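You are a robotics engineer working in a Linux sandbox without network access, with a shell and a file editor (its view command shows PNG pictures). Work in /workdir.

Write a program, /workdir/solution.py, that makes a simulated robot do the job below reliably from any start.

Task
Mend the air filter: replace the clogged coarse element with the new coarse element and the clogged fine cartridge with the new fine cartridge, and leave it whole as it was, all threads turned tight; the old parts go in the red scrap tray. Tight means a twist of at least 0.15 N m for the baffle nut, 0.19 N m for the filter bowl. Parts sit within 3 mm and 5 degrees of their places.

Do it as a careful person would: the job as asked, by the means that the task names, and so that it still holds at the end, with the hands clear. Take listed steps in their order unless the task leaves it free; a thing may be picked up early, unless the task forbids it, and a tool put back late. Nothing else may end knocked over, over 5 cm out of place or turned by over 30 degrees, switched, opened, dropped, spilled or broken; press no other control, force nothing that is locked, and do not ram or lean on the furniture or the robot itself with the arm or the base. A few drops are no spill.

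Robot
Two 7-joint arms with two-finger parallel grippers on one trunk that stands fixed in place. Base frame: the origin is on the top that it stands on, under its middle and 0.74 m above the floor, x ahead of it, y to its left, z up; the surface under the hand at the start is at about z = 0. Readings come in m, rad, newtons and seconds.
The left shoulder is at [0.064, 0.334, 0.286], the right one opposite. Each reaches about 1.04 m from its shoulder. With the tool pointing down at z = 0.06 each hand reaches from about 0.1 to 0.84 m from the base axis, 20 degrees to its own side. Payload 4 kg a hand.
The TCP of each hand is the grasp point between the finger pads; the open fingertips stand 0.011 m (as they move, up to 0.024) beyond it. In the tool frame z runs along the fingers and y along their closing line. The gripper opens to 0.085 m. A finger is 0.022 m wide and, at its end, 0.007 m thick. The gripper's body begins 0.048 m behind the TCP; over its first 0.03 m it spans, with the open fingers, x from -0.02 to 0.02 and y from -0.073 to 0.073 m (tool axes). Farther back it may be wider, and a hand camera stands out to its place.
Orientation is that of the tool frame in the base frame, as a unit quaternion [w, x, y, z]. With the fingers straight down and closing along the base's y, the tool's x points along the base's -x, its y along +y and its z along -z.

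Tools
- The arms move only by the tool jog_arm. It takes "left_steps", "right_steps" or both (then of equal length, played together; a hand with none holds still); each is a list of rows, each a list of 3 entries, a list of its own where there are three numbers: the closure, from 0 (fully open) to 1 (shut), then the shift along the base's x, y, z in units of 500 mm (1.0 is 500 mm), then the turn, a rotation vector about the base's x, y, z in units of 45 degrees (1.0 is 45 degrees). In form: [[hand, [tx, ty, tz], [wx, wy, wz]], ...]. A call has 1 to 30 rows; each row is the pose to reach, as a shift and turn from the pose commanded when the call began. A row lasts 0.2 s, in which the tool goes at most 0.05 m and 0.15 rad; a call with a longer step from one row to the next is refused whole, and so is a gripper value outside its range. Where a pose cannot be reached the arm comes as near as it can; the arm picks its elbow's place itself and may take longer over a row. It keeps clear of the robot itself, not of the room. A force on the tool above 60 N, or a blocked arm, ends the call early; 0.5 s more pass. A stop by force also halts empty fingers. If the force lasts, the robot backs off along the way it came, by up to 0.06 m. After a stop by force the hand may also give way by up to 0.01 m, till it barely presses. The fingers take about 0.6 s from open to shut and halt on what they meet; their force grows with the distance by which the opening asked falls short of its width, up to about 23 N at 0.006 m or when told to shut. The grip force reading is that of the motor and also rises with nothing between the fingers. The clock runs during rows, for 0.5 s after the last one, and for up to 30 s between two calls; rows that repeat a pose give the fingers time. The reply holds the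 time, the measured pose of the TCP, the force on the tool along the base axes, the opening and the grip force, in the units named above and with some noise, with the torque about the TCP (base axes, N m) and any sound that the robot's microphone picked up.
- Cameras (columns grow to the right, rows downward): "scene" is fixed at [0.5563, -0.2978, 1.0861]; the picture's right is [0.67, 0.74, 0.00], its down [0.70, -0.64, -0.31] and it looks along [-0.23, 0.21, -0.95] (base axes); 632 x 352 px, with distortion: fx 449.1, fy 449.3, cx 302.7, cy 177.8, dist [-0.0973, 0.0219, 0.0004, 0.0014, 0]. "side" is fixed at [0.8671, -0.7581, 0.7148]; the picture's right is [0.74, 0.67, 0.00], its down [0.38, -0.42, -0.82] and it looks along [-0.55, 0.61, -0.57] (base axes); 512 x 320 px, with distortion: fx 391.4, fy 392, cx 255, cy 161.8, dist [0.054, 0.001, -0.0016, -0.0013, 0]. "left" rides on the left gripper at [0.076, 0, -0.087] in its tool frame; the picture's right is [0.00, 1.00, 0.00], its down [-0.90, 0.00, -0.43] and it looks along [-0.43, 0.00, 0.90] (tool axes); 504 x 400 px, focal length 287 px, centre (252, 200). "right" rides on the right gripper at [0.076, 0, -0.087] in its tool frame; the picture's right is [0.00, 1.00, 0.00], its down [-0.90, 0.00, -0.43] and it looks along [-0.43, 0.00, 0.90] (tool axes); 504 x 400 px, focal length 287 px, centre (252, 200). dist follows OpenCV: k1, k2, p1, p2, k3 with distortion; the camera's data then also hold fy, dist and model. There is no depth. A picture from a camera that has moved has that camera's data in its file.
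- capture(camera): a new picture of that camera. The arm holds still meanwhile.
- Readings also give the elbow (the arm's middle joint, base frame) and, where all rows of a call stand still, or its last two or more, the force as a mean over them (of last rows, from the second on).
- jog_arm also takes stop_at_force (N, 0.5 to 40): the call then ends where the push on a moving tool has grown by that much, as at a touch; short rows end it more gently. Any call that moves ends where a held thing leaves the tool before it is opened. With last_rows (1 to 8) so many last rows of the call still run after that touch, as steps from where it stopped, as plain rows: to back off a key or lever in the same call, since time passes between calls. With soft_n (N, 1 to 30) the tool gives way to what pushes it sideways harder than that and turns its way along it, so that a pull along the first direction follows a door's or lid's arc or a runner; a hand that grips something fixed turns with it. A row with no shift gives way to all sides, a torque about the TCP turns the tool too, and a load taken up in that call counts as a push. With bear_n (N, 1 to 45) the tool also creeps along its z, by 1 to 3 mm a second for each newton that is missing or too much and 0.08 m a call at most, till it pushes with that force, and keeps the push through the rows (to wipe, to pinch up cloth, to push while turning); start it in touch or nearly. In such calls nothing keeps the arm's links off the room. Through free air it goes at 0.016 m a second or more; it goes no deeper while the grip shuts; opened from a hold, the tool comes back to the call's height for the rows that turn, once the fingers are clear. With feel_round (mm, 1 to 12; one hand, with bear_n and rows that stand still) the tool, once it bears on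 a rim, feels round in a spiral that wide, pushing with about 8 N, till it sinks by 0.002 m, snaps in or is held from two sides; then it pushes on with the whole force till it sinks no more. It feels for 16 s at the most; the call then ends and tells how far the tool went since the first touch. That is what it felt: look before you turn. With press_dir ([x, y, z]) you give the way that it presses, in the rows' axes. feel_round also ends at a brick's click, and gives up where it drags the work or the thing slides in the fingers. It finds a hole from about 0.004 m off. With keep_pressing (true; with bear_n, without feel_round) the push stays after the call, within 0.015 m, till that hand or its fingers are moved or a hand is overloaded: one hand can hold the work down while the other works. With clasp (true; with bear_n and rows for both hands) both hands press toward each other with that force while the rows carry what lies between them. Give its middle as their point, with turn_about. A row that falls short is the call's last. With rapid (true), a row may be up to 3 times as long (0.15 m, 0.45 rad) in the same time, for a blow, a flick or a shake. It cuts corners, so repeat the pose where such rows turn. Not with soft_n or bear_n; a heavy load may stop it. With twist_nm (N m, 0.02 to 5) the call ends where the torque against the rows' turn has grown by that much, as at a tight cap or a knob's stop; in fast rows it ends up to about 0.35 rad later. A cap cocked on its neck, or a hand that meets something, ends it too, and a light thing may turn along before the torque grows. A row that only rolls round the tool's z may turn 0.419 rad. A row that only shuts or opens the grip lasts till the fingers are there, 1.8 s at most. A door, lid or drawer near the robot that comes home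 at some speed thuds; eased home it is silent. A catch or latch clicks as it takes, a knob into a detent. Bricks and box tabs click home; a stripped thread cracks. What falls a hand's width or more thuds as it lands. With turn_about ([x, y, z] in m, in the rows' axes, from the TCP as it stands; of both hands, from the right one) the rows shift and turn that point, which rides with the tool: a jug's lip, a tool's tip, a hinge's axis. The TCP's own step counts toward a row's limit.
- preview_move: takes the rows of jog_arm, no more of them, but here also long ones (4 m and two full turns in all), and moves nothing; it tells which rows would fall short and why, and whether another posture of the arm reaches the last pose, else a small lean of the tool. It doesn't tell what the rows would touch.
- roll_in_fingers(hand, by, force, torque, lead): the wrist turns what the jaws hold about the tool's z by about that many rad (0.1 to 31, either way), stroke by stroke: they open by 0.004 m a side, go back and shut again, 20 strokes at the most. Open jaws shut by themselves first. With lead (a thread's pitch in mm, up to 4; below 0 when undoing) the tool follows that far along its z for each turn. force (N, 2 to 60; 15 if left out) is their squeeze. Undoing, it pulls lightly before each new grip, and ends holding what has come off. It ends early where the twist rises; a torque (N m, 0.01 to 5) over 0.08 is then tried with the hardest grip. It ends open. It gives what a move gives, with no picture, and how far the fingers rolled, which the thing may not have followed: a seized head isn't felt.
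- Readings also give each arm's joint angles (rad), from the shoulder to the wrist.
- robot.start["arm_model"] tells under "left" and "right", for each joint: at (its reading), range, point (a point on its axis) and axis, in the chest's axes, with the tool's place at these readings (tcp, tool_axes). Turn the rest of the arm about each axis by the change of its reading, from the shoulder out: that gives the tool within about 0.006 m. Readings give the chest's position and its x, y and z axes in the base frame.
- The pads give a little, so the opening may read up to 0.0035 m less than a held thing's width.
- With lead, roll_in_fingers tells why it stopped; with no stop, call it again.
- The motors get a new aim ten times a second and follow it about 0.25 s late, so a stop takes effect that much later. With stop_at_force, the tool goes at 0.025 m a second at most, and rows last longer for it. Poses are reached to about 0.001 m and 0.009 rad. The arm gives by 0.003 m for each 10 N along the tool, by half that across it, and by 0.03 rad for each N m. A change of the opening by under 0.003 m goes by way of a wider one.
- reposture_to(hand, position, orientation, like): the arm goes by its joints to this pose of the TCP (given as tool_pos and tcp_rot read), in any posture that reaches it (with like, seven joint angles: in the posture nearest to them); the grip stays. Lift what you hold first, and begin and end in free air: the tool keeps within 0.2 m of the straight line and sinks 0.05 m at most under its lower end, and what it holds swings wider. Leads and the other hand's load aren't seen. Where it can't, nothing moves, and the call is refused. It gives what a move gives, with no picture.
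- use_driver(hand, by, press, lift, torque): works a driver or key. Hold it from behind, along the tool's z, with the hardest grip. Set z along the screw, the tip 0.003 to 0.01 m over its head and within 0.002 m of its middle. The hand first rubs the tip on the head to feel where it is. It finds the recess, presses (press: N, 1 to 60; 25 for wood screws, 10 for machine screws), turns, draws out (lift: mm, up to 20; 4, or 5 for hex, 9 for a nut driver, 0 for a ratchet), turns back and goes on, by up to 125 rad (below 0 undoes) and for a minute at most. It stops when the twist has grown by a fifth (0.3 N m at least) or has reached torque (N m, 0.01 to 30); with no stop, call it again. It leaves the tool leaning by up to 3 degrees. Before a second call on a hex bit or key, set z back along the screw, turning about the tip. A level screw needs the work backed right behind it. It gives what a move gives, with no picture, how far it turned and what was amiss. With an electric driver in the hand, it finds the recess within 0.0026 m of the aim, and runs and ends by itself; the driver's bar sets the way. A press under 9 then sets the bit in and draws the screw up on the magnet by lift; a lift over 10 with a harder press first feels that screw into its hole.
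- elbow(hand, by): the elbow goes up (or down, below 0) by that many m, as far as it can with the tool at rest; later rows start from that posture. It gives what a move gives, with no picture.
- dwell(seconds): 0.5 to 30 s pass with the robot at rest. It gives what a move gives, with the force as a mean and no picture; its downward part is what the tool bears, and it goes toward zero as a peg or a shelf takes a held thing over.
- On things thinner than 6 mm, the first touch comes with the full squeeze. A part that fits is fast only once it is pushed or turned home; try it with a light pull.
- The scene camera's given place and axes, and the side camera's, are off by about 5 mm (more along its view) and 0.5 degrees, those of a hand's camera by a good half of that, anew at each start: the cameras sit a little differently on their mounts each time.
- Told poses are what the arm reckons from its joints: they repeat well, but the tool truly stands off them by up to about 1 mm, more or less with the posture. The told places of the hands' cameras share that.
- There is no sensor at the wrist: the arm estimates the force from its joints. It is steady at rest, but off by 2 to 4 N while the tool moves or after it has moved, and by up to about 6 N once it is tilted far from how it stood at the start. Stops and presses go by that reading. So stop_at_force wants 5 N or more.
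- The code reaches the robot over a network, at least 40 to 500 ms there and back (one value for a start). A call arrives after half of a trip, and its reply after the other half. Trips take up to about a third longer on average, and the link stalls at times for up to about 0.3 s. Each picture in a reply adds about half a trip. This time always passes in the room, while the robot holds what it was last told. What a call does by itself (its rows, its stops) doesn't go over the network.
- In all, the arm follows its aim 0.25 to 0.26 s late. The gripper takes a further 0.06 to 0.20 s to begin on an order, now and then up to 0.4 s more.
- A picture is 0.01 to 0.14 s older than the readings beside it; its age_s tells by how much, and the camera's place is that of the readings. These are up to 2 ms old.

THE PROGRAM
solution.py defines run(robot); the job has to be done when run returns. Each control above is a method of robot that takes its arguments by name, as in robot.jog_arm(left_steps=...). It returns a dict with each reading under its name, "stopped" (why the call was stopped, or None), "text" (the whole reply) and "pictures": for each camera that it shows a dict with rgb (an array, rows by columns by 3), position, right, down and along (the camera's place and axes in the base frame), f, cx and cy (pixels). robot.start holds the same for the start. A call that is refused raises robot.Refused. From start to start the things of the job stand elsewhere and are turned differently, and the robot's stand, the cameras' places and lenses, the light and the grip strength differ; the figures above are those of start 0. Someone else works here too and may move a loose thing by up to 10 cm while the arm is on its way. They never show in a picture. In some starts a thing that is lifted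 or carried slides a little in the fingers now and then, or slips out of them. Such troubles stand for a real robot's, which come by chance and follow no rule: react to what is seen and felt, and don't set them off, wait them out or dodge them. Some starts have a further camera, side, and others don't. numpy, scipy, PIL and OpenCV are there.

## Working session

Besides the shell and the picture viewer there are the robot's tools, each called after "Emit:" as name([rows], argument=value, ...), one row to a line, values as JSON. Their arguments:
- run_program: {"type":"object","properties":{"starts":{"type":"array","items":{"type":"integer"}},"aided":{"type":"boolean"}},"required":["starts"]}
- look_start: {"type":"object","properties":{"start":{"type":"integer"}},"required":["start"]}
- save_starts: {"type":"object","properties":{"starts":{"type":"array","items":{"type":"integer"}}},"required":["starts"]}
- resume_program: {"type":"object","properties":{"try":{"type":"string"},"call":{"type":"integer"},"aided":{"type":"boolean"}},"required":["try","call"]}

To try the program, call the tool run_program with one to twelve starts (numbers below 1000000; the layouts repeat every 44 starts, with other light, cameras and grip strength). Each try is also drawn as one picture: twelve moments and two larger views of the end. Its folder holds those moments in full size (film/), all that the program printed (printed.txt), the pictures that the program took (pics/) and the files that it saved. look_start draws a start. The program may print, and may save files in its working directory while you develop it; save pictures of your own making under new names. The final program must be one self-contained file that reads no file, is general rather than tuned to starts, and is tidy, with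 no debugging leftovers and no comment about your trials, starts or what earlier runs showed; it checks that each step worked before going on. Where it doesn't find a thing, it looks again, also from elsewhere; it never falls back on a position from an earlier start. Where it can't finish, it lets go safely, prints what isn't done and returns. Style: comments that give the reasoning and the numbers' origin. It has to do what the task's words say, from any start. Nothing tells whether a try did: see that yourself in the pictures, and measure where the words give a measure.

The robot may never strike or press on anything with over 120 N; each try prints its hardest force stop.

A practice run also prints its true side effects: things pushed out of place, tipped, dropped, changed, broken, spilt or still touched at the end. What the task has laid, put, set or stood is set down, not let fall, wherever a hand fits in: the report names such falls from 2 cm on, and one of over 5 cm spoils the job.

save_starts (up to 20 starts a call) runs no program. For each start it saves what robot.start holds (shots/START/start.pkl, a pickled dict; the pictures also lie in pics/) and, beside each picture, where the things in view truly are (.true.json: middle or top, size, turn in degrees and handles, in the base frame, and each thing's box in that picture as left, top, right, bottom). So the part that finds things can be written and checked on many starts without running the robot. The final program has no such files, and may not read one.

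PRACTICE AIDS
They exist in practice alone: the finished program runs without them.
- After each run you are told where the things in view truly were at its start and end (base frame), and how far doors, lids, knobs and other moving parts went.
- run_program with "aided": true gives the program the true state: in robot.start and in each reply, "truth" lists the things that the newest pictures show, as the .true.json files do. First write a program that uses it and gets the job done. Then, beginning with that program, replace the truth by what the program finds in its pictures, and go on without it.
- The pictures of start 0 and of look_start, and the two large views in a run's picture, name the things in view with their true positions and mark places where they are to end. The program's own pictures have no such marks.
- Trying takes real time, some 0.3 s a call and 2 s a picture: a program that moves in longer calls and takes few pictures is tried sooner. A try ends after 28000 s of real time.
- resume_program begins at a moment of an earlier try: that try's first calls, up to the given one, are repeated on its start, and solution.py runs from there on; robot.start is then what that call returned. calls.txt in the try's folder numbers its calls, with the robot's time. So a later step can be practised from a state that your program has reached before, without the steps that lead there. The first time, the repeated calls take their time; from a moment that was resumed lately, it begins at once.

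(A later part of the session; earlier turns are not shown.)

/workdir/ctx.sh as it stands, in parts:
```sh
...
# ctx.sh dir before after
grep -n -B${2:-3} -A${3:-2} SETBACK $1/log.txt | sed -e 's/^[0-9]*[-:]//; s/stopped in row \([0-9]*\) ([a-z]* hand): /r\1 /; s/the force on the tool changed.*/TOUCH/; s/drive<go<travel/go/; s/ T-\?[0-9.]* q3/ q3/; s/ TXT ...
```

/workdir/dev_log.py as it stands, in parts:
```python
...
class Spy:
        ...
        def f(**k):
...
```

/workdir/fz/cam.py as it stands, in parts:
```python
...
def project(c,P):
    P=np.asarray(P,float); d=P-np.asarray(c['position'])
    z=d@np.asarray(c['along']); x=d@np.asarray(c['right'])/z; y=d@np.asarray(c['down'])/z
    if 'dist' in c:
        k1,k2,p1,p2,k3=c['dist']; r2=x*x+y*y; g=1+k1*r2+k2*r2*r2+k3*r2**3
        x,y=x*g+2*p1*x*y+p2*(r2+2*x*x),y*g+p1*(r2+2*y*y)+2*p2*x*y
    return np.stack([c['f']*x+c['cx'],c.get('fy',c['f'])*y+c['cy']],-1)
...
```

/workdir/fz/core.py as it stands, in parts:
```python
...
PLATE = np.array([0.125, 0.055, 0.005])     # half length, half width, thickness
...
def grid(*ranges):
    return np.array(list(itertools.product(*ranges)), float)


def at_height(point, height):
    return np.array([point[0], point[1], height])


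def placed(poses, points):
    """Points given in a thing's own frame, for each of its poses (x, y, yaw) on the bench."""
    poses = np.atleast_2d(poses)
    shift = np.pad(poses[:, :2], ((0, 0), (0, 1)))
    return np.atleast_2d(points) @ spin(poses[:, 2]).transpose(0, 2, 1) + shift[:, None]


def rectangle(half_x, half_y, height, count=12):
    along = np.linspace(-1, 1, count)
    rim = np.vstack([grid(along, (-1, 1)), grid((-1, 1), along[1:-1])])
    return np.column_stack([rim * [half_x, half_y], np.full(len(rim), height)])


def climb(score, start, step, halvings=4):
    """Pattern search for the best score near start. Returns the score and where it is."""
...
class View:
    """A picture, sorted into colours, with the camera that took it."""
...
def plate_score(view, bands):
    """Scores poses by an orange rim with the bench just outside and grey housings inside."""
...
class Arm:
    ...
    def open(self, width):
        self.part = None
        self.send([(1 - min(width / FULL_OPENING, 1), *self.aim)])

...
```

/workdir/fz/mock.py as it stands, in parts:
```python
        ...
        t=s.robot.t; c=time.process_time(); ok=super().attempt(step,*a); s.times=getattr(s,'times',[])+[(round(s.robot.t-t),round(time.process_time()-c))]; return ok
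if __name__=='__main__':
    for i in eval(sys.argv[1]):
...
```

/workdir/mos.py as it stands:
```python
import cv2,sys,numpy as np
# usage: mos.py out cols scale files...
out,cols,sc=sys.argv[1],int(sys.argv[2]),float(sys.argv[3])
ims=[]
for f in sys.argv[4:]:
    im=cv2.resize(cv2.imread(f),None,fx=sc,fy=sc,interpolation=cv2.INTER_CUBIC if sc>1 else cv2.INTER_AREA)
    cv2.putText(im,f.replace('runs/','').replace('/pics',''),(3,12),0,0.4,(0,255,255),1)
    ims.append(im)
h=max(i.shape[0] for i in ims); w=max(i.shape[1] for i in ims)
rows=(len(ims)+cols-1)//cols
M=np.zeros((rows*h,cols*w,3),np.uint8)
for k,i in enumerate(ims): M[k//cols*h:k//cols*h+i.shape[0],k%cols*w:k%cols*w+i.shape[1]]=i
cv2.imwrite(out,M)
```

```bash
cd /workdir && grep -c OK fuzz1.txt; grep BAD fuzz1.txt | cut -c1-200
```

```text
59
BAD 3 1 new cartridge lying touch bench xy [0.362 0.07 ] h 5.70 uv [-0.14  0.16] t 1563 cpu 558 fall 0.000 nset 8 Setback: the new cartridge could not be picked up | Setback: the new cartridge could n
BAD 4 1 coarse filter's bowl lying touch lost xy [-0.088  0.055] h 4.98 uv [ 0.02 -0.29] t 45 cpu 4 fall 0.000 nset 8 Setback: no hand can get at the coarse filter's bowl | Setback: no hand can get at
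BAD 6 1 clogged element lying touch lost xy [-0.031 -0.063] h 5.60 uv [ 0.14 -0.18] t 53 cpu 10 fall 0.000 nset 8 Setback: no hand can get at the clogged element | Setback: no hand can get at the clog
BAD 8 1 new element lying touch bench xy [0.281 0.11 ] h 0.28 uv [-0.03  0.13] t 1562 cpu 551 fall 0.000 nset 8 Setback: the new element could not be picked up | Setback: the new element could not be 
BAD 11 1 new element flip  hand xy [-0.113  0.06 ] h 6.10 uv [-0.48  0.16] t 44 cpu 21 fall 0.000 nset 8 Setback: the left arm has no free way to [-0.12  0.06  0.14] | Setback: the left arm has no fre
BAD 19 1 clogged element lying touch lost xy [-0.039 -0.063] h 0.12 uv [-0.11 -0.24] t 40 cpu 10 fall 0.000 nset 8 Setback: no hand can get at the clogged element | Setback: no hand can get at the clo
BAD 27 1 new cartridge lying touch lost xy [-0.084  0.006] h 3.39 uv [ 0.02 -0.28] t 43 cpu 6 fall 0.000 nset 8 Setback: no hand can get at the new cartridge | Setback: no hand can get at the new cart
BAD 30 1 coarse filter's bowl lying  lost xy [0.122 0.157] h 1.50 uv [-0.23 -0.08] t 34 cpu 5 fall 0.000 nset 8 Setback: no hand can get at the coarse filter's bowl | Setback: no hand can get at the c
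BAD 36 1 clogged cartridge lying touch bench xy [0.603 0.097] h 0.76 uv [0.23 0.2 ] t 12 cpu 7 fall 0.000 nset 8 Setback: the right arm has no free way to [0.61 0.09 0.14] | Setback: the left arm has 
BAD 38 1 new cartridge lying  bench xy [0.338 0.093] h 0.01 uv [-0.03  0.19] t 1562 cpu 495 fall 0.000 nset 8 Setback: the new cartridge could not be picked up | Setback: the new cartridge could not b
BAD 41 1 clogged cartridge lying  bench xy [-0.117 -0.028] h 5.06 uv [-0.14 -0.32] t 5 cpu 39 fall 0.000 nset 8 Setback: the right arm has no free way to [-0.13 -0.03  0.14] | Setback: the right arm h
BAD 15 2 clogged cartridge lying touch lost xy [0.004 0.293] h 5.62 uv [-0.21 -0.2 ] t 54 cpu 10 fall 0.000 nset 8 Setback: no hand can get at the clogged cartridge | Setback: no hand can get at the c
BAD 16 2 new element lying touch lost xy [-0.047 -0.135] h 3.23 uv [0.04 0.2 ] t 20 cpu 5 fall 0.000 nset 8 Setback: no hand can get at the new element | Setback: no hand can get at the new element
BAD 18 2 new cartridge lying  lost xy [0.09 0.05] h 0.42 uv [-0.22 -0.11] t 34 cpu 6 fall 0.000 nset 8 Setback: no hand can get at the new cartridge | Setback: no hand can get at the new cartridge
BAD 27 2 new cartridge lying  bench xy [ 0.178 -0.203] h 4.48 uv [ 0.23 -0.02] t 1573 cpu 502 fall 0.000 nset 8 Setback: the new cartridge could not be picked up | Setback: the new cartridge could not
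```

```bash
cd /workdir && pkill -f fuzz.py; sed -n 207,262p runs/025_start1/log.txt | cut -c1-150; python mos.py v/m.png 2 1 runs/025_start1003/pics/010_right.png runs/025_start1003/pics/008_scene.png runs/025_start1003/pics/000_right.png runs/025_start1003/pics/009_side.png
```

```text
STEP fit ['new cartridge']
188  604.4 open<approach<fetch<fit l p(0.2042 -0.3725 0.1026) y1.57 tl0.003 o0.0501 F(-0 -1 -2) T0.01 q3 -0.21 q7 0.17 n1
189  609.3 drive<go<travel<approach l p(0.1152 0.2497 0.1350) y2.09 tl0.604 o0.0501 F(1 -0 -0) T0.07 q3 -0.16 q7 -0.06 n19
190  609.3 capture<look<look_around<fetch capture {'camera': 'left'}
191  611.6 drive<go<travel<visit l p(0.1111 0.2177 0.1601) y2.36 tl0.493 o0.0501 F(1 1 -2) T0.13 q3 -0.13 q7 -0.14 n3
192  611.6 capture<look<inspect<fetch capture {'camera': 'left'}
   SPOT new cartridge True [0.1095 0.2547 0.0275] [0. 0. 1.] err [ 2.5 -3.3 -0.5]
193  613.7 drive<go<travel<visit l p(0.1095 0.2151 0.1604) y2.35 tl0.495 o0.0501 F(1 1 -3) T0.08 q3 -0.14 q7 -0.15 n1
194  613.7 capture<look<inspect<fetch capture {'camera': 'left'}
   SPOT new cartridge True [0.102  0.2667 0.014 ] [ 0.47 -0.88 -0.  ] err [ -5.    8.7 -14. ]
195  617.1 drive<go<travel<approach l p(0.1073 0.2561 0.1351) y2.06 tl0.803 o0.0501 F(-0 -0 -2) T0.11 q3 -0.14 q7 -0.07 n5
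196  617.1 capture<look<look_around<fetch capture {'camera': 'left'}
197  619.9 drive<go<travel<visit l p(0.1020 0.2265 0.1603) y2.36 tl0.500 o0.0501 F(-0 0 -1) T0.09 q3 -0.11 q7 -0.14 n5
198  619.9 capture<look<inspect<fetch capture {'camera': 'left'}
   SPOT new cartridge True [0.0954 0.2495 0.014 ] [0.93 0.36 0.  ] err [-11.6  -8.5 -14. ]
199  623.5 drive<go<travel<visit l p(-0.0244 0.2501 0.1600) y1.57 tl0.500 o0.0501 F(0 -0 -1) T-0.18 q3 -0.56 q7 -0.37 n8
200  623.5 capture<look<inspect<fetch capture {'camera': 'left'}
   SPOT new cartridge True [0.1056 0.256  0.0275] [0. 0. 1.] err [-1.4 -2.  -0.5]
201  627.1 drive<go<travel<approach l:repo p(0.1110 0.2476 0.1353) y2.09 tl0.599 o0.0501 F(1 -0 -1) T0.11 q3 -0.03 q7 0.00
202  628.3 glide<drive<go<travel l p(0.1100 0.2481 0.1343) y2.10 tl0.602 o0.0501 F(1 -0 -2) T0.00 q3 -0.03 q7 -0.02 n1
203  628.3 capture<look<look_around<fetch capture {'camera': 'left'}
204  630.9 drive<go<travel<visit l p(0.1053 0.2153 0.1599) y2.35 tl0.497 o0.0501 F(1 1 -3) T0.23 q3 0.00 q7 -0.11 n3
205  630.9 capture<look<inspect<fetch capture {'camera': 'left'}
   SPOT new cartridge True [0.1079 0.2577 0.0275] [0. 0. 1.] err [ 0.9 -0.3 -0.5]
206  633.8 drive<go<travel<approach l p(0.1122 0.2500 0.1348) y2.10 tl0.600 o0.0501 F(-0 0 -2) T0.06 q3 -0.04 q7 -0.01 n3
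207  633.8 capture<look<look_around<fetch capture {'camera': 'left'}
208  636.2 drive<go<travel<visit l p(0.1074 0.2170 0.1601) y2.36 tl0.500 o0.0501 F(1 1 -2) T-0.02 q3 -0.00 q7 -0.10 n3
209  636.2 capture<look<inspect<fetch capture {'camera': 'left'}
   SPOT new cartridge True [0.1096 0.2547 0.0275] [0. 0. 1.] err [ 2.6 -3.3 -0.5]
210  639.0 drive<go<travel<approach l p(0.1160 0.2484 0.1348) y2.36 tl0.598 o0.0501 F(1 -0 -1) T0.12 q3 0.04 q7 -0.01 n2
211  639.0 capture<look<look_around<fetch capture {'camera': 'left'}
212  642.4 drive<go<travel<visit l p(0.1496 0.2548 0.1605) y1.58 tl0.502 o0.0501 F(0 -1 -2) T-0.10 q3 -0.16 q7 0.19 n8
213  642.4 capture<look<inspect<fetch capture {'camera': 'left'}
   SPOT new cartridge True [0.1091 0.2547 0.0275] [0. 0. 1.] err [ 2.1 -3.3 -0.5]
214  645.6 drive<go<travel<approach l p(0.1147 0.2461 0.1347) y2.09 tl0.598 o0.0501 F(0 -1 -2) T-0.02 q3 -0.02 q7 0.00 n6
215  645.6 capture<look<look_around<fetch capture {'camera': 'left'}
216  648.6 drive<go<travel<visit l p(0.1489 0.2548 0.1598) y1.57 tl0.502 o0.0501 F(0 -0 -1) T-0.21 q3 -0.13 q7 0.20 n6
217  648.6 capture<look<inspect<fetch capture {'camera': 'left'}
   SPOT new cartridge True [0.1094 0.2545 0.0275] [0. 0. 1.] err [ 2.4 -3.5 -0.5]
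218  652.1 drive<go<travel<approach l p(0.1140 0.2460 0.1354) y2.10 tl0.600 o0.0501 F(1 0 -2) T0.04 q3 -0.04 q7 -0.01 n6
219  652.1 capture<look<look_around<fetch capture {'camera': 'left'}
220  655.0 drive<go<travel<visit l p(0.1498 0.2545 0.1598) y1.57 tl0.503 o0.0501 F(-0 -0 -2) T-0.13 q3 -0.15 q7 0.19 n6
221  655.0 capture<look<inspect<fetch capture {'camera': 'left'}
   SPOT new cartridge True [0.1096 0.2545 0.0275] [0. 0. 1.] err [ 2.6 -3.5 -0.5]
222  658.4 drive<go<travel<approach l p(0.1145 0.2458 0.1346) y2.09 tl0.598 o0.0501 F(1 -1 -2) T0.07 q3 -0.02 q7 -0.00 n6
223  658.4 capture<look<look_around<fetch capture {'camera': 'left'}
224  661.5 drive<go<travel<visit l p(0.1496 0.2539 0.1606) y1.57 tl0.505 o0.0501 F(-1 -0 -1) T0.03 q3 -0.13 q7 0.20 n6
225  661.5 capture<look<inspect<fetch capture {'camera': 'left'}
   SPOT new cartridge True [0.1054 0.2685 0.014 ] [ 0.22 -0.98 -0.  ] err [ -1.6  10.5 -14. ]
226  666.0 drive<go<travel<approach l p(0.1078 0.2567 0.1351) y1.80 tl0.809 o0.0501 F(-0 -0 -1) T-0.02 q3 -0.11 q7 -0.03 n11
227  666.0 capture<look<look_around<fetch capture {'camera': 'left'}
228  669.2 drive<go<travel<visit l p(0.1054 0.2288 0.1601) y2.35 tl0.499 o0.0501 F(1 -0 -1) T-0.03 q3 0.01 q7 -0.09 n7
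229  669.2 capture<look<inspect<fetch capture {'camera': 'left'}
   SPOT new cartridge True [0.0963 0.2488 0.014 ] [-0.88 -0.47 -0.  ] err [-10.7  -9.2 -14. ]
230  672.6 drive<go<travel<visit l p(-0.0238 0.2499 0.1599) y1.57 tl0.500 o0.0501 F(1 1 -1) T0.00 q3 -0.46 q7 -0.34 n8
231  672.6 capture<look<inspect<fetch capture {'camera': 'left'}
```

View /workdir/v/m.png

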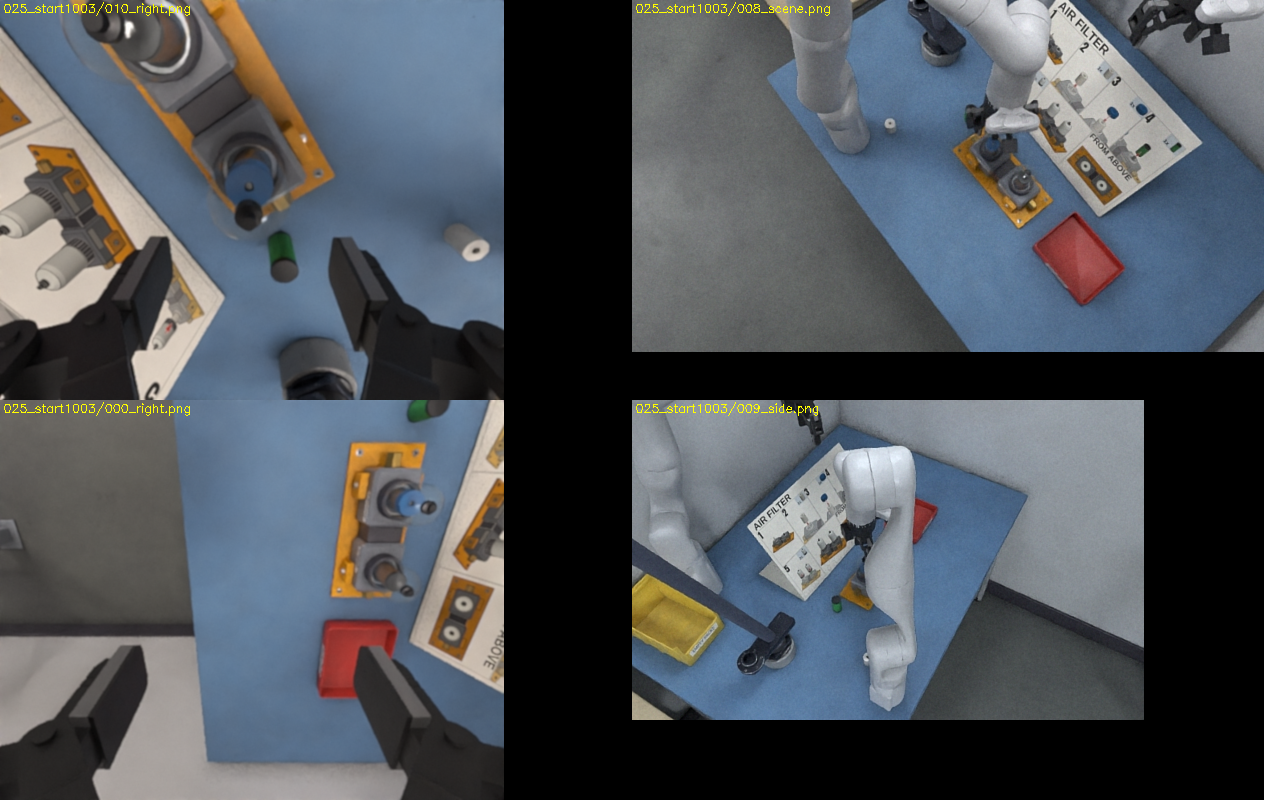

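```bash
cd /workdir && cat cam.py | head -40; cat > t_p.py <<'EOF'
import sys,json,numpy as np,cv2
from PIL import Image
from core import *
def load(f):
    m=json.load(open(f.replace('.png','.json'))); m['rgb']=np.array(Image.open(f).convert('RGB')); return m
if __name__=='__main__':
    p=load(sys.argv[1]); print({k:v for k,v in p.items() if k!='rgb'})
    v=View(p); pose=np.array(eval(sys.argv[2]))
    around = np.arange(-0.024, 0.025, 0.008)
    poses = pose + grid(around, around, [0])
    rough = poses[np.argmax(plate_score(v, (0.006, 0.014))(poses))]
    pixel = np.linalg.norm(at_height(pose, 0) - v.position) / v.focal[0]
    score, pose = climb(plate_score(v, (1.5 * pixel, 3 * pixel)), rough, (0.004, 0.004, 0.03), 5)
    print(rough,score,pose,pixel)
    im=p['rgb'].copy()
    for q in v.project(placed(pose,rectangle(*PLATE[:2],PLATE[2]))[0]): cv2.circle(im,tuple(map(int,q)),1,(255,0,0),-1)
    o=np.dstack([v.colours['orange'],v.colours['paper'],v.colours['bench']])*255
    Image.fromarray(np.hstack([im,o.astype(np.uint8)])).save('v/m.png')
EOF
python t_p.py runs/025_start1003/pics/010_right.png '[0.3685,-0.1012,-0.0125]'
```

```text
import numpy as np,cv2,json,pickle,glob
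def project(c,P):
    P=np.asarray(P,float); d=P-np.asarray(c['position'])
    z=d@np.asarray(c['along']); x=d@np.asarray(c['right'])/z; y=d@np.asarray(c['down'])/z
    if 'dist' in c:
        k1,k2,p1,p2,k3=c['dist']; r2=x*x+y*y; g=1+k1*r2+k2*r2*r2+k3*r2**3
        x,y=x*g+2*p1*x*y+p2*(r2+2*x*x),y*g+p1*(r2+2*y*y)+2*p2*x*y
    return np.stack([c['f']*x+c['cx'],c.get('fy',c['f'])*y+c['cy']],-1)
def load(f):
    c=json.load(open(f.replace('.png','.json'))); c['rgb']=cv2.imread(f)[...,::-1].copy(); return c
def truth(i):
    th={}
    for f in glob.glob(f'shots/{i}/pics/*.true.json'):
        for t in json.load(open(f))['things']:
            if 'centre' in t: th[t['name']]=t
            elif 'top' in t and t['name'] not in th: th[t['name']]=dict(t,centre=t['top'])
    return th
def frame(i):
    t=truth(i)['clogged fine cartridge']; a=np.radians(t['yaw']); u=np.array([np.cos(a),np.sin(a),0]); v=np.array([-u[1],u[0],0])
    o=np.array(t['centre'])-0.052*u; o[2]=0
    return o,u,v
def start(i): return pickle.load(open(f'shots/{i}/start.pkl','rb'))
{'position': [0.3798, -0.143, 0.2835], 'right': [-0.554, -0.8324, -0.0007], 'down': [-0.7518, 0.5, 0.4299], 'along': [-0.3576, 0.2388, -0.9029], 'f': 287.3, 'cx': 252.0, 'cy': 200.0, 'age_s': 0.128}
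[ 0.3685 -0.1012 -0.0125] 0.28393364 [ 0.369875 -0.09995   0.008125] 0.0009982168169410009
```

View /workdir/v/m.png

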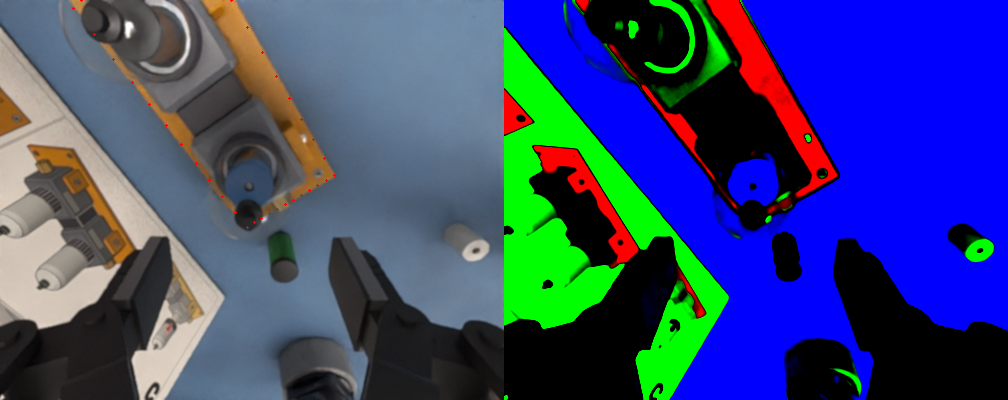

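```bash
cd /workdir && ls runs/025_start1/pics | grep png | sed -n 20,50p | tr '\n' ' '; grep -n capture runs/025_start1/calls.txt | sed -n 18,32p
```

```text
235_left.png 237_left.png 239_left.png 241_left.png 243_left.png 247_left.png 249_left.png 251_left.png 253_left.png 255_left.png 257_left.png 259_left.png 261_left.png 263_left.png 265_left.png 267_left.png 270_left.png 272_left.png 274_left.png 276_left.png 279_left.png 281_left.png 283_left.png 285_left.png 287_left.png 289_left.png 291_left.png 294_left.png 296_left.png 298_left.png 300_left.png 196:196 617.5 s capture
198:198 620.4 s capture
200:200 624.0 s capture
203:203 628.9 s capture
205:205 631.3 s capture
207:207 634.2 s capture
209:209 636.7 s capture
211:211 639.4 s capture
213:213 642.8 s capture
215:215 646.0 s capture
217:217 649.1 s capture
219:219 652.5 s capture
221:221 655.5 s capture
223:223 658.9 s capture
225:225 661.9 s capture
```

```bash
cd /workdir && cat > pic.py <<'EOF'
import glob,re,sys,os
def pics(d):
    calls=[int(l.split()[0]) for l in open(d+'/calls.txt') if l.rstrip().endswith('capture')]
    fs=[f for f in sorted(glob.glob(d+'/pics/*.png'),key=lambda f:int(os.path.basename(f).split('_')[0])) if not os.path.basename(f).startswith('000')]
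    return calls,fs
if __name__=='__main__':
    c,f=pics(sys.argv[1]); print(len(c),len(f),c[:20],[os.path.basename(x) for x in f[:20]])
EOF
python pic.py runs/025_start1; python pic.py runs/025_start19; ls runs/025_start1/pics | wc -l
```

```text
377 377 [4, 5, 6, 24, 52, 65, 72, 75, 83, 92, 110, 168, 181, 187, 190, 192, 194, 196, 198, 200] ['005_scene.png', '006_side.png', '007_left.png', '036_left.png', '077_left.png', '092_left.png', '100_left.png', '104_left.png', '113_left.png', '123_left.png', '143_left.png', '210_left.png', '224_left.png', '230_left.png', '233_left.png', '235_left.png', '237_left.png', '239_left.png', '241_left.png', '243_left.png']
54 54 [4, 5, 6, 23, 51, 65, 71, 75, 87, 96, 111, 174, 189, 202, 209, 211, 218, 224, 230, 238] ['005_scene.png', '006_side.png', '007_left.png', '034_left.png', '075_left.png', '092_left.png', '099_left.png', '104_left.png', '118_left.png', '128_left.png', '144_left.png', '217_left.png', '233_left.png', '247_right.png', '254_right.png', '256_right.png', '263_right.png', '270_left.png', '276_left.png', '285_left.png']
762
```

```bash
cd /workdir && cat >> pic.py <<'EOF'
    if len(sys.argv)>2:
        m=dict(zip(c,f)); os.system('python mos.py v/m.png 3 0.9 '+' '.join(m[int(k)] for k in sys.argv[2:]))
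EOF
sed -i 's/print(len(c).*/print(len(c),len(f))/' pic.py; python pic.py runs/025_start1 190 192 194 196 198 200
```

```text
377 377
```

View /workdir/v/m.png

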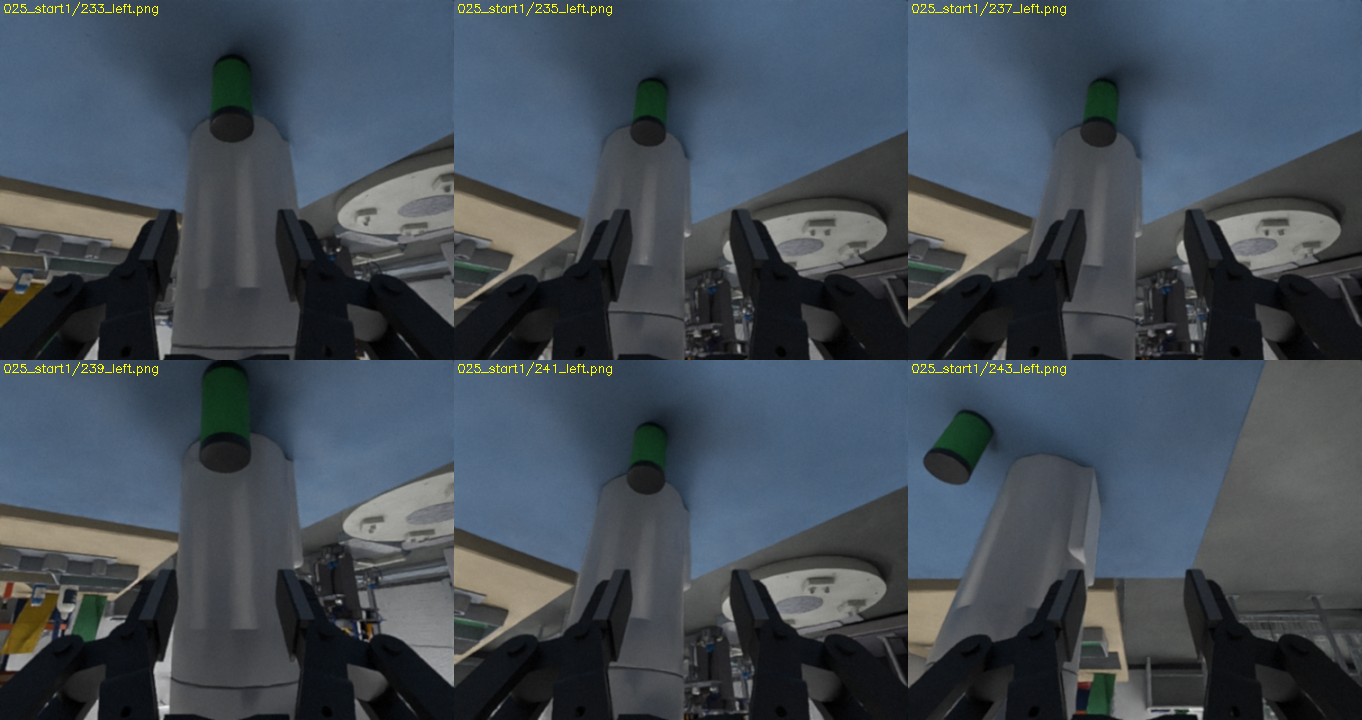

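```bash
cd /workdir && awk '/STEP fit \[.new cartridge/{p=1} /STEP fit \["fine/{p=0} p' runs/025_start19/log.txt | grep -v "capture {" | sed -e 's/stopped in row \([0-9]*\) ([a-z]* hand): /r\1 /; s/the force on the tool changed.*/TOUCH/; s/drive<go<travel/go/; s/ T-\?[0-9.]* q3/ q3/; s/ TXT.*//; s/ F([^)]*)//' | cut -c1-130 | awk 'NR<75'
```

```text
STEP fit ['new cartridge']
219  659.8 open<approach<fetch<fit l p(0.2534 0.3816 0.3397) y-2.87 tl0.002 o0.0505 q3 0.38 q7 -0.22 n1
220  665.1 drive<go<make_way<travel r p(0.0359 -0.6392 0.2575) y0.88 tl0.092 o0.0445 q3 0.61 q7 -0.53 n21
221  670.1 drive<go<make_way<travel r p(-0.3281 -0.4728 0.3331) y-1.18 tl0.003 o0.0445 q3 1.20 q7 -1.14 n21
222  671.3 drive<go<make_way<travel r p(-0.3458 -0.4393 0.3394) y-1.34 tl0.002 o0.0445 q3 1.23 q7 -1.19 n2
223  673.9 go<approach l p(0.1619 0.1760 0.1349) y2.62 tl0.307 o0.0505 q3 -0.10 q7 -0.25 n9
   SPOT new cartridge True [0.157  0.1802 0.0275] [0. 0. 1.] err [-1.  -1.8 -0.5]
225  676.0 go<approach l p(0.1624 0.1772 0.1352) y2.62 tl0.305 o0.0505 q3 -0.10 q7 -0.24 n1
226  680.4 probe<descend<grasp<fetch l p(0.1620 0.1778 0.0432) y2.62 tl0.306 o0.0505 q3 -0.10 q7 -0.22 n3
227  682.3 shut<grasp<fetch<fit l p(0.1623 0.1774 0.0436) y2.62 tl0.301 o0.0275 q3 -0.10 q7 -0.22 n1
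228  683.9 glide<grasp<fetch<fit l p(0.1619 0.1777 0.1037) y2.62 tl0.299 o0.0275 q3 -0.10 q7 -0.24 n4
229  686.9 go<set_down l p(0.3258 0.0975 0.1081) y2.75 tl0.300 o0.0275 q3 0.01 q7 -0.20 n10
   SPOT coarse filter's bowl True [0.1964 0.059  0.047 ] [0. 0. 1.] err None
231  688.6 go<set_down l p(0.3254 0.0978 0.1089) y2.75 tl0.303 o0.0275 q3 0.01 q7 -0.19 n1
232  690.0 glide<touch_down<set_down<put_aside l p(0.3252 0.0978 0.0633) y2.75 tl0.303 o0.0275 q3 0.00 q7 -0.18 n3
233  692.1 probe<lower<touch_down<set_down l p(0.3255 0.0978 0.0422) y2.75 tl0.303 o0.0275 q3 0.00 q7 -0.18 n2 STOP r2 TOUCH
234  693.3 open<let_go<touch_down<set_down l p(0.3255 0.0978 0.0421) y2.75 tl0.303 o0.0440 q3 0.00 q7 -0.18 n1
235  694.5 glide<let_go<touch_down<set_down l p(0.3251 0.0977 0.1085) y2.75 tl0.296 o0.0440 q3 0.00 q7 -0.20 n2
236  695.7 open<approach<fetch<fit l p(0.3254 0.0976 0.1087) y2.75 tl0.298 o0.0520 q3 0.00 q7 -0.20 n1
237  698.7 go<approach l p(0.3194 0.0998 0.1353) y1.77 tl0.006 o0.0520 q3 -0.24 q7 0.51 n11
   SPOT coarse filter's bowl True [0.1966 0.0587 0.047 ] [0. 0. 1.] err None
   SPOT new cartridge True [0.319  0.0986 0.0275] [0. 0. 1.] err [-1.  -1.4 -0.5]
239  701.1 go<approach l p(0.3194 0.0982 0.1349) y1.37 tl0.002 o0.0520 q3 -0.35 q7 0.85 n4
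240  705.6 probe<descend<grasp<fetch l p(0.3186 0.0982 0.0436) y1.37 tl0.003 o0.0520 q3 -0.24 q7 0.73 n3
241  706.8 shut<grasp<fetch<fit l p(0.3187 0.0982 0.0439) y1.37 tl0.003 o0.0275 q3 -0.24 q7 0.73 n1
242  710.7 regrip<grasp<fetch<fit l p(0.3187 0.0984 0.0439) y2.95 tl0.006 o0.0275 q3 0.16 q7 -0.31 n11
243  712.3 glide<grasp<fetch<fit l p(0.3188 0.0985 0.1035) y2.95 tl0.000 o0.0280 q3 0.26 q7 -0.35 n4
244  713.5 go<insert l p(0.3199 0.0914 0.1046) y2.93 tl0.006 o0.0000 q3 0.25 q7 -0.35 n18 STOP r2 the held thing left the tool; th
SETBACK the new cartridge slipped out of the fingers
RECOVER
245  716.3 recover<recover dwell {'seconds': 2}
246  717.9 open<recover<recover l p(0.3201 0.0922 0.1045) y2.93 tl0.004 o0.0505 q3 0.25 q7 -0.35 n1
247  722.3 probe<rise<recover<recover l p(0.3203 0.0927 0.1946) y2.93 tl0.006 o0.0505 q3 0.28 q7 -0.43 n3
   SPOT new cartridge True [0.3692 0.0751 0.014 ] [0.8 0.6 0. ] err [ 0.2 -1.9  0. ]
249  728.2 go<visit l p(0.3283 0.0792 0.1600) y0.88 tl0.487 o0.0505 q3 -0.06 q7 0.76 n21
250  729.2 go<visit l p(0.3297 0.0757 0.1596) y0.79 tl0.503 o0.0505 q3 -0.07 q7 0.81 n1
   SPOT new cartridge True [0.3685 0.0751 0.014 ] [ 0.82  0.58 -0.  ] err [-0.5 -1.9  0. ]
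252  731.7 open<approach<fetch<fit r p(-0.3456 -0.4391 0.3392) y-1.34 tl0.003 o0.0505 q3 1.23 q7 -1.19 n1
253  735.9 drive<go<make_way<travel l p(-0.0397 0.1579 0.3395) y-0.55 tl0.006 o0.0505 q3 -0.40 q7 1.83 n16
254  736.9 glide<drive<go<make_way l p(-0.0400 0.1554 0.3400) y-0.54 tl0.010 o0.0505 q3 -0.40 q7 1.82 n1
255  737.9 glide<drive<go<make_way l p(-0.0404 0.1572 0.3400) y-0.54 tl0.004 o0.0505 q3 -0.40 q7 1.83 n1
SETBACK the right arm has no free way to [0.38 0.08 0.14]
RECOVER
256  744.3 go<approach cpu3 l p(0.3687 0.0755 0.1348) y0.61 tl0.004 o0.0505 q3 0.16 q7 1.93 n14
   SPOT new cartridge True [0.3685 0.0759 0.014 ] [ 0.81  0.59 -0.  ] err [-0.5 -1.1  0. ]
258  746.6 go<approach l p(0.3688 0.0756 0.1351) y0.63 tl0.004 o0.0505 q3 0.17 q7 1.91 n1
259  751.5 probe<descend<grasp<fetch l p(0.3686 0.0760 0.0312) y0.63 tl0.006 o0.0505 q3 0.14 q7 1.98 n3
260  753.1 shut<grasp<fetch<fit l p(0.3685 0.0760 0.0310) y0.63 tl0.006 o0.0000 q3 0.14 q7 1.98 n1
SETBACK the fingers shut to 0.000 m, not on the new cartridge
RECOVER
261  754.7 open<recover<recover l p(0.3685 0.0760 0.0310) y0.63 tl0.006 o0.0505 q3 0.14 q7 1.98 n1
262  759.1 probe<rise<recover<recover l p(0.3683 0.0757 0.1214) y0.63 tl0.006 o0.0505 q3 0.19 q7 1.93 n3
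263  760.8 go<approach l p(0.3687 0.0757 0.1353) y0.63 tl0.003 o0.0505 q3 0.18 q7 1.94 n1
   SPOT new cartridge True [0.4362 0.1253 0.014 ] [0.85 0.53 0.  ] err [1.2 0.3 0. ]
265  763.6 go<approach l p(0.4362 0.1251 0.1352) y0.57 tl0.006 o0.0505 q3 0.18 q7 2.20 n3
   SPOT new cartridge True [0.4342 0.1243 0.014 ] [ 0.86  0.52 -0.  ] err [-0.8 -0.7  0. ]
267  766.0 go<approach l p(0.4338 0.1243 0.1349) y0.54 tl0.003 o0.0505 q3 0.18 q7 2.21 n1
268  771.0 probe<descend<grasp<fetch l p(0.4342 0.1243 0.0312) y0.54 tl0.004 o0.0505 q3 0.14 q7 2.26 n3
269  772.4 shut<grasp<fetch<fit l p(0.4341 0.1244 0.0308) y0.54 tl0.004 o0.0275 q3 0.14 q7 2.26 n1
270  773.8 glide<grasp<fetch<fit l p(0.4335 0.1245 0.0914) y0.54 tl0.004 o0.0275 q3 0.15 q7 2.22 n3
271  778.0 go<set_down cpu2 l p(0.3196 0.0604 0.0953) y1.17 tl0.007 o0.0275 q3 0.35 q7 1.43 n7
   SPOT coarse filter's bowl True [0.1979 0.0632 0.047 ] [0. 0. 1.] err None
273  782.2 go<set_down cpu3 l p(0.3198 0.0602 0.0954) y1.17 tl0.006 o0.0275 q3 0.35 q7 1.44 n1
274  783.6 glide<touch_down<set_down<put_aside l p(0.3205 0.0605 0.0507) y1.18 tl0.002 o0.0275 q3 0.28 q7 1.47 n3
275  785.6 probe<lower<touch_down<set_down l p(0.3199 0.0600 0.0304) y1.18 tl0.004 o0.0275 q3 0.26 q7 1.49 n2 STOP r2 TOUCH
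276  787.0 open<let_go<touch_down<set_down l p(0.3202 0.0600 0.0303) y1.18 tl0.008 o0.0440 q3 0.24 q7 1.50 n1
277  788.4 glide<let_go<touch_down<set_down l p(0.3207 0.0604 0.0958) y1.18 tl0.008 o0.0440 q3 0.32 q7 1.42 n2
278  793.1 drive<go<make_way<travel l p(0.0089 0.1365 0.4404) y-0.28 tl0.006 o0.0440 q3 -0.14 q7 1.69 n15
SETBACK the right arm has no free way to [0.32 0.07 0.14]
RECOVER
SETBACK the right arm has no free way to [0.32 0.07 0.14]
RECOVER
279  801.5 open<approach<fetch<fit cpu7 l p(0.0090 0.1367 0.4396) y-0.28 tl0.006 o0.0500 q3 -0.14 q7 1.69 n1
280  805.3 go<approach l p(0.3202 0.0606 0.1344) y1.18 tl0.007 o0.0500 q3 0.30 q7 1.35 n15
```

```bash
cd /workdir && awk '/STEP fit \[.new cartridge/{p=1} /STEP fit \["fine/{p=0} p' runs/025_start19/log.txt | grep  "SPOT new\|shut<\|SETBACK\|lower<" | sed -e 's/stopped in row \([0-9]*\) ([a-z]* hand): /r\1 /; s/the force on the tool changed.*/TOUCH/; s/drive<go<travel/go/; s/ T-\?[0-9.]* q3/ q3/; s/ TXT.*//; s/ F([^)]*)//' | cut -c1-130 | awk 'NR>18'
```

```text
   SPOT new cartridge True [0.3192 0.0607 0.014 ] [0.39 0.92 0.  ] err [-1.8 -0.3  0. ]
284  814.7 shut<grasp<fetch<fit l p(0.3192 0.0605 0.0305) y1.16 tl0.006 o0.0272 q3 0.20 q7 1.46 n1
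290  826.9 probe<lower<touch_down<set_down l p(0.3198 0.0598 0.0305) y1.18 tl0.003 o0.0272 q3 0.20 q7 1.46 n2 STOP r2 TOUCH
   SPOT new cartridge True [0.3169 0.0617 0.014 ] [0.41 0.91 0.  ] err [-1.1 -0.3  0. ]
298  840.8 shut<grasp<fetch<fit l p(0.3168 0.0623 0.0312) y1.15 tl0.000 o0.0272 q3 0.18 q7 1.45 n1
304  853.5 probe<lower<touch_down<set_down l p(0.3208 0.0609 0.0304) y1.18 tl0.003 o0.0267 q3 0.19 q7 1.43 n2 STOP r2 TOUCH
   SPOT new cartridge True [0.3123 0.0634 0.014 ] [ 0.38  0.93 -0.  ] err [-1.7 -0.6  0. ]
312  868.5 shut<grasp<fetch<fit l p(0.3121 0.0636 0.0312) y1.18 tl0.008 o0.0275 q3 0.18 q7 1.41 n1
318  881.0 probe<lower<touch_down<set_down l p(0.3205 0.0605 0.0309) y1.18 tl0.003 o0.0272 q3 0.19 q7 1.42 n2 STOP r2 TOUCH
   SPOT new cartridge True [0.3131 0.0623 0.014 ] [0.4  0.92 0.  ] err [-1.9 -0.7  0. ]
326  896.2 shut<grasp<fetch<fit l p(0.3126 0.0623 0.0313) y1.16 tl0.007 o0.0272 q3 0.16 q7 1.41 n1
332  908.4 probe<lower<touch_down<set_down l p(0.3199 0.0590 0.0313) y1.18 tl0.006 o0.0272 q3 0.17 q7 1.41 n2 STOP r2 TOUCH
   SPOT new cartridge True [0.3257 0.0578 0.014 ] [0.38 0.92 0.  ] err [-1.3 -0.2  0. ]
340  922.8 shut<grasp<fetch<fit l p(0.3255 0.0585 0.0312) y1.18 tl0.004 o0.0265 q3 0.17 q7 1.37 n1
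346  935.4 probe<lower<touch_down<set_down l p(0.3206 0.0606 0.0311) y1.18 tl0.006 o0.0265 q3 0.16 q7 1.37 n2 STOP r2 TOUCH
   SPOT new cartridge True [0.3189 0.0601 0.014 ] [0.38 0.92 0.  ] err [-1.1 -0.9  0. ]
354  950.3 shut<grasp<fetch<fit l p(0.3189 0.0599 0.0309) y1.18 tl0.006 o0.0267 q3 0.14 q7 1.36 n1
360  963.1 probe<lower<touch_down<set_down l p(0.3201 0.0598 0.0306) y1.18 tl0.007 o0.0267 q3 0.14 q7 1.38 n2 STOP r2 TOUCH
   SPOT new cartridge True [0.3195 0.0602 0.014 ] [ 0.4   0.92 -0.  ] err [-1.5  0.2  0. ]
368  977.6 shut<grasp<fetch<fit l p(0.3194 0.0605 0.0309) y1.16 tl0.004 o0.0267 q3 0.13 q7 1.37 n1
374  990.3 probe<lower<touch_down<set_down l p(0.3202 0.0606 0.0306) y1.18 tl0.002 o0.0267 q3 0.15 q7 1.36 n2 STOP r2 TOUCH
   SPOT new cartridge True [0.3192 0.0607 0.014 ] [ 0.39  0.92 -0.  ] err [-1.8 -0.3  0. ]
382 1005.0 shut<grasp<fetch<fit l p(0.3187 0.0608 0.0307) y1.17 tl0.002 o0.0272 q3 0.16 q7 1.38 n1
388 1018.3 probe<lower<touch_down<set_down l p(0.3197 0.0603 0.0309) y1.57 tl0.004 o0.0267 q3 0.21 q7 1.05 n2 STOP r2 TOUCH
   SPOT new cartridge True [0.3144 0.0591 0.014 ] [0.02 1.   0.  ] err [-1.6 -0.9  0. ]
396 1033.3 shut<grasp<fetch<fit l p(0.3146 0.0586 0.0304) y1.55 tl0.006 o0.0272 q3 0.23 q7 1.07 n1
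402 1046.2 probe<lower<touch_down<set_down l p(0.3205 0.0391 0.0304) y1.58 tl0.002 o0.0272 q3 0.21 q7 1.00 n2 STOP r2 TOUCH
   SPOT new cartridge True [0.3252 0.0402 0.014 ] [0.02 1.   0.  ] err [-1.8 -0.8  0. ]
410 1061.0 shut<grasp<fetch<fit l p(0.3250 0.0401 0.0309) y1.55 tl0.002 o0.0275 q3 0.20 q7 1.02 n1
416 1073.6 probe<lower<touch_down<set_down l p(0.3196 0.0395 0.0306) y1.57 tl0.002 o0.0272 q3 0.20 q7 1.00 n2 STOP r2 TOUCH
SETBACK the new cartridge could not be picked up
   SPOT new cartridge True [0.3296 0.04   0.014 ] [0.03 1.   0.  ] err [-1.4 -1.   0. ]
425 1092.3 shut<grasp<fetch<fit l p(0.3294 0.0406 0.0309) y1.54 tl0.000 o0.0272 q3 0.20 q7 1.03 n1
431 1104.1 probe<lower<touch_down<set_down l p(0.3195 0.0401 0.0305) y1.57 tl0.000 o0.0272 q3 0.21 q7 1.00 n2 STOP r2 TOUCH
   SPOT new cartridge True [0.316 0.04  0.014] [-0.03  1.    0.  ] err [-1. -1.  0.]
   SPOT new cartridge True [0.3192 0.0338 0.014 ] [-0.02  1.    0.  ] err [ 2.2 -7.2  0. ]
446 1141.6 shut<grasp<fetch<fit r p(0.3186 0.0463 0.0283) y-1.55 tl0.799 o0.0267 q3 -0.01 q7 0.34 n1
453 1154.7 probe<lower<touch_down<set_down r p(0.3143 0.1073 0.0330) y-1.97 tl0.776 o0.0267 q3 -0.02 q7 0.04 n2 STOP r2 TOUCH
   SPOT new cartridge True [0.3189 0.1186 0.0275] [0. 0. 1.] err [-1.1 -0.4 -0.5]
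461 1172.4 shut<grasp<fetch<fit l p(0.3189 0.1184 0.0444) y0.79 tl0.000 o0.0272 q3 0.20 q7 1.94 n1
468 1189.0 probe<lower<insert<fit l p(0.2006 -0.2222 0.1060) y1.18 tl0.003 o0.0272 q3 0.03 q7 0.66 n4 STOP r4 TOUCH
```

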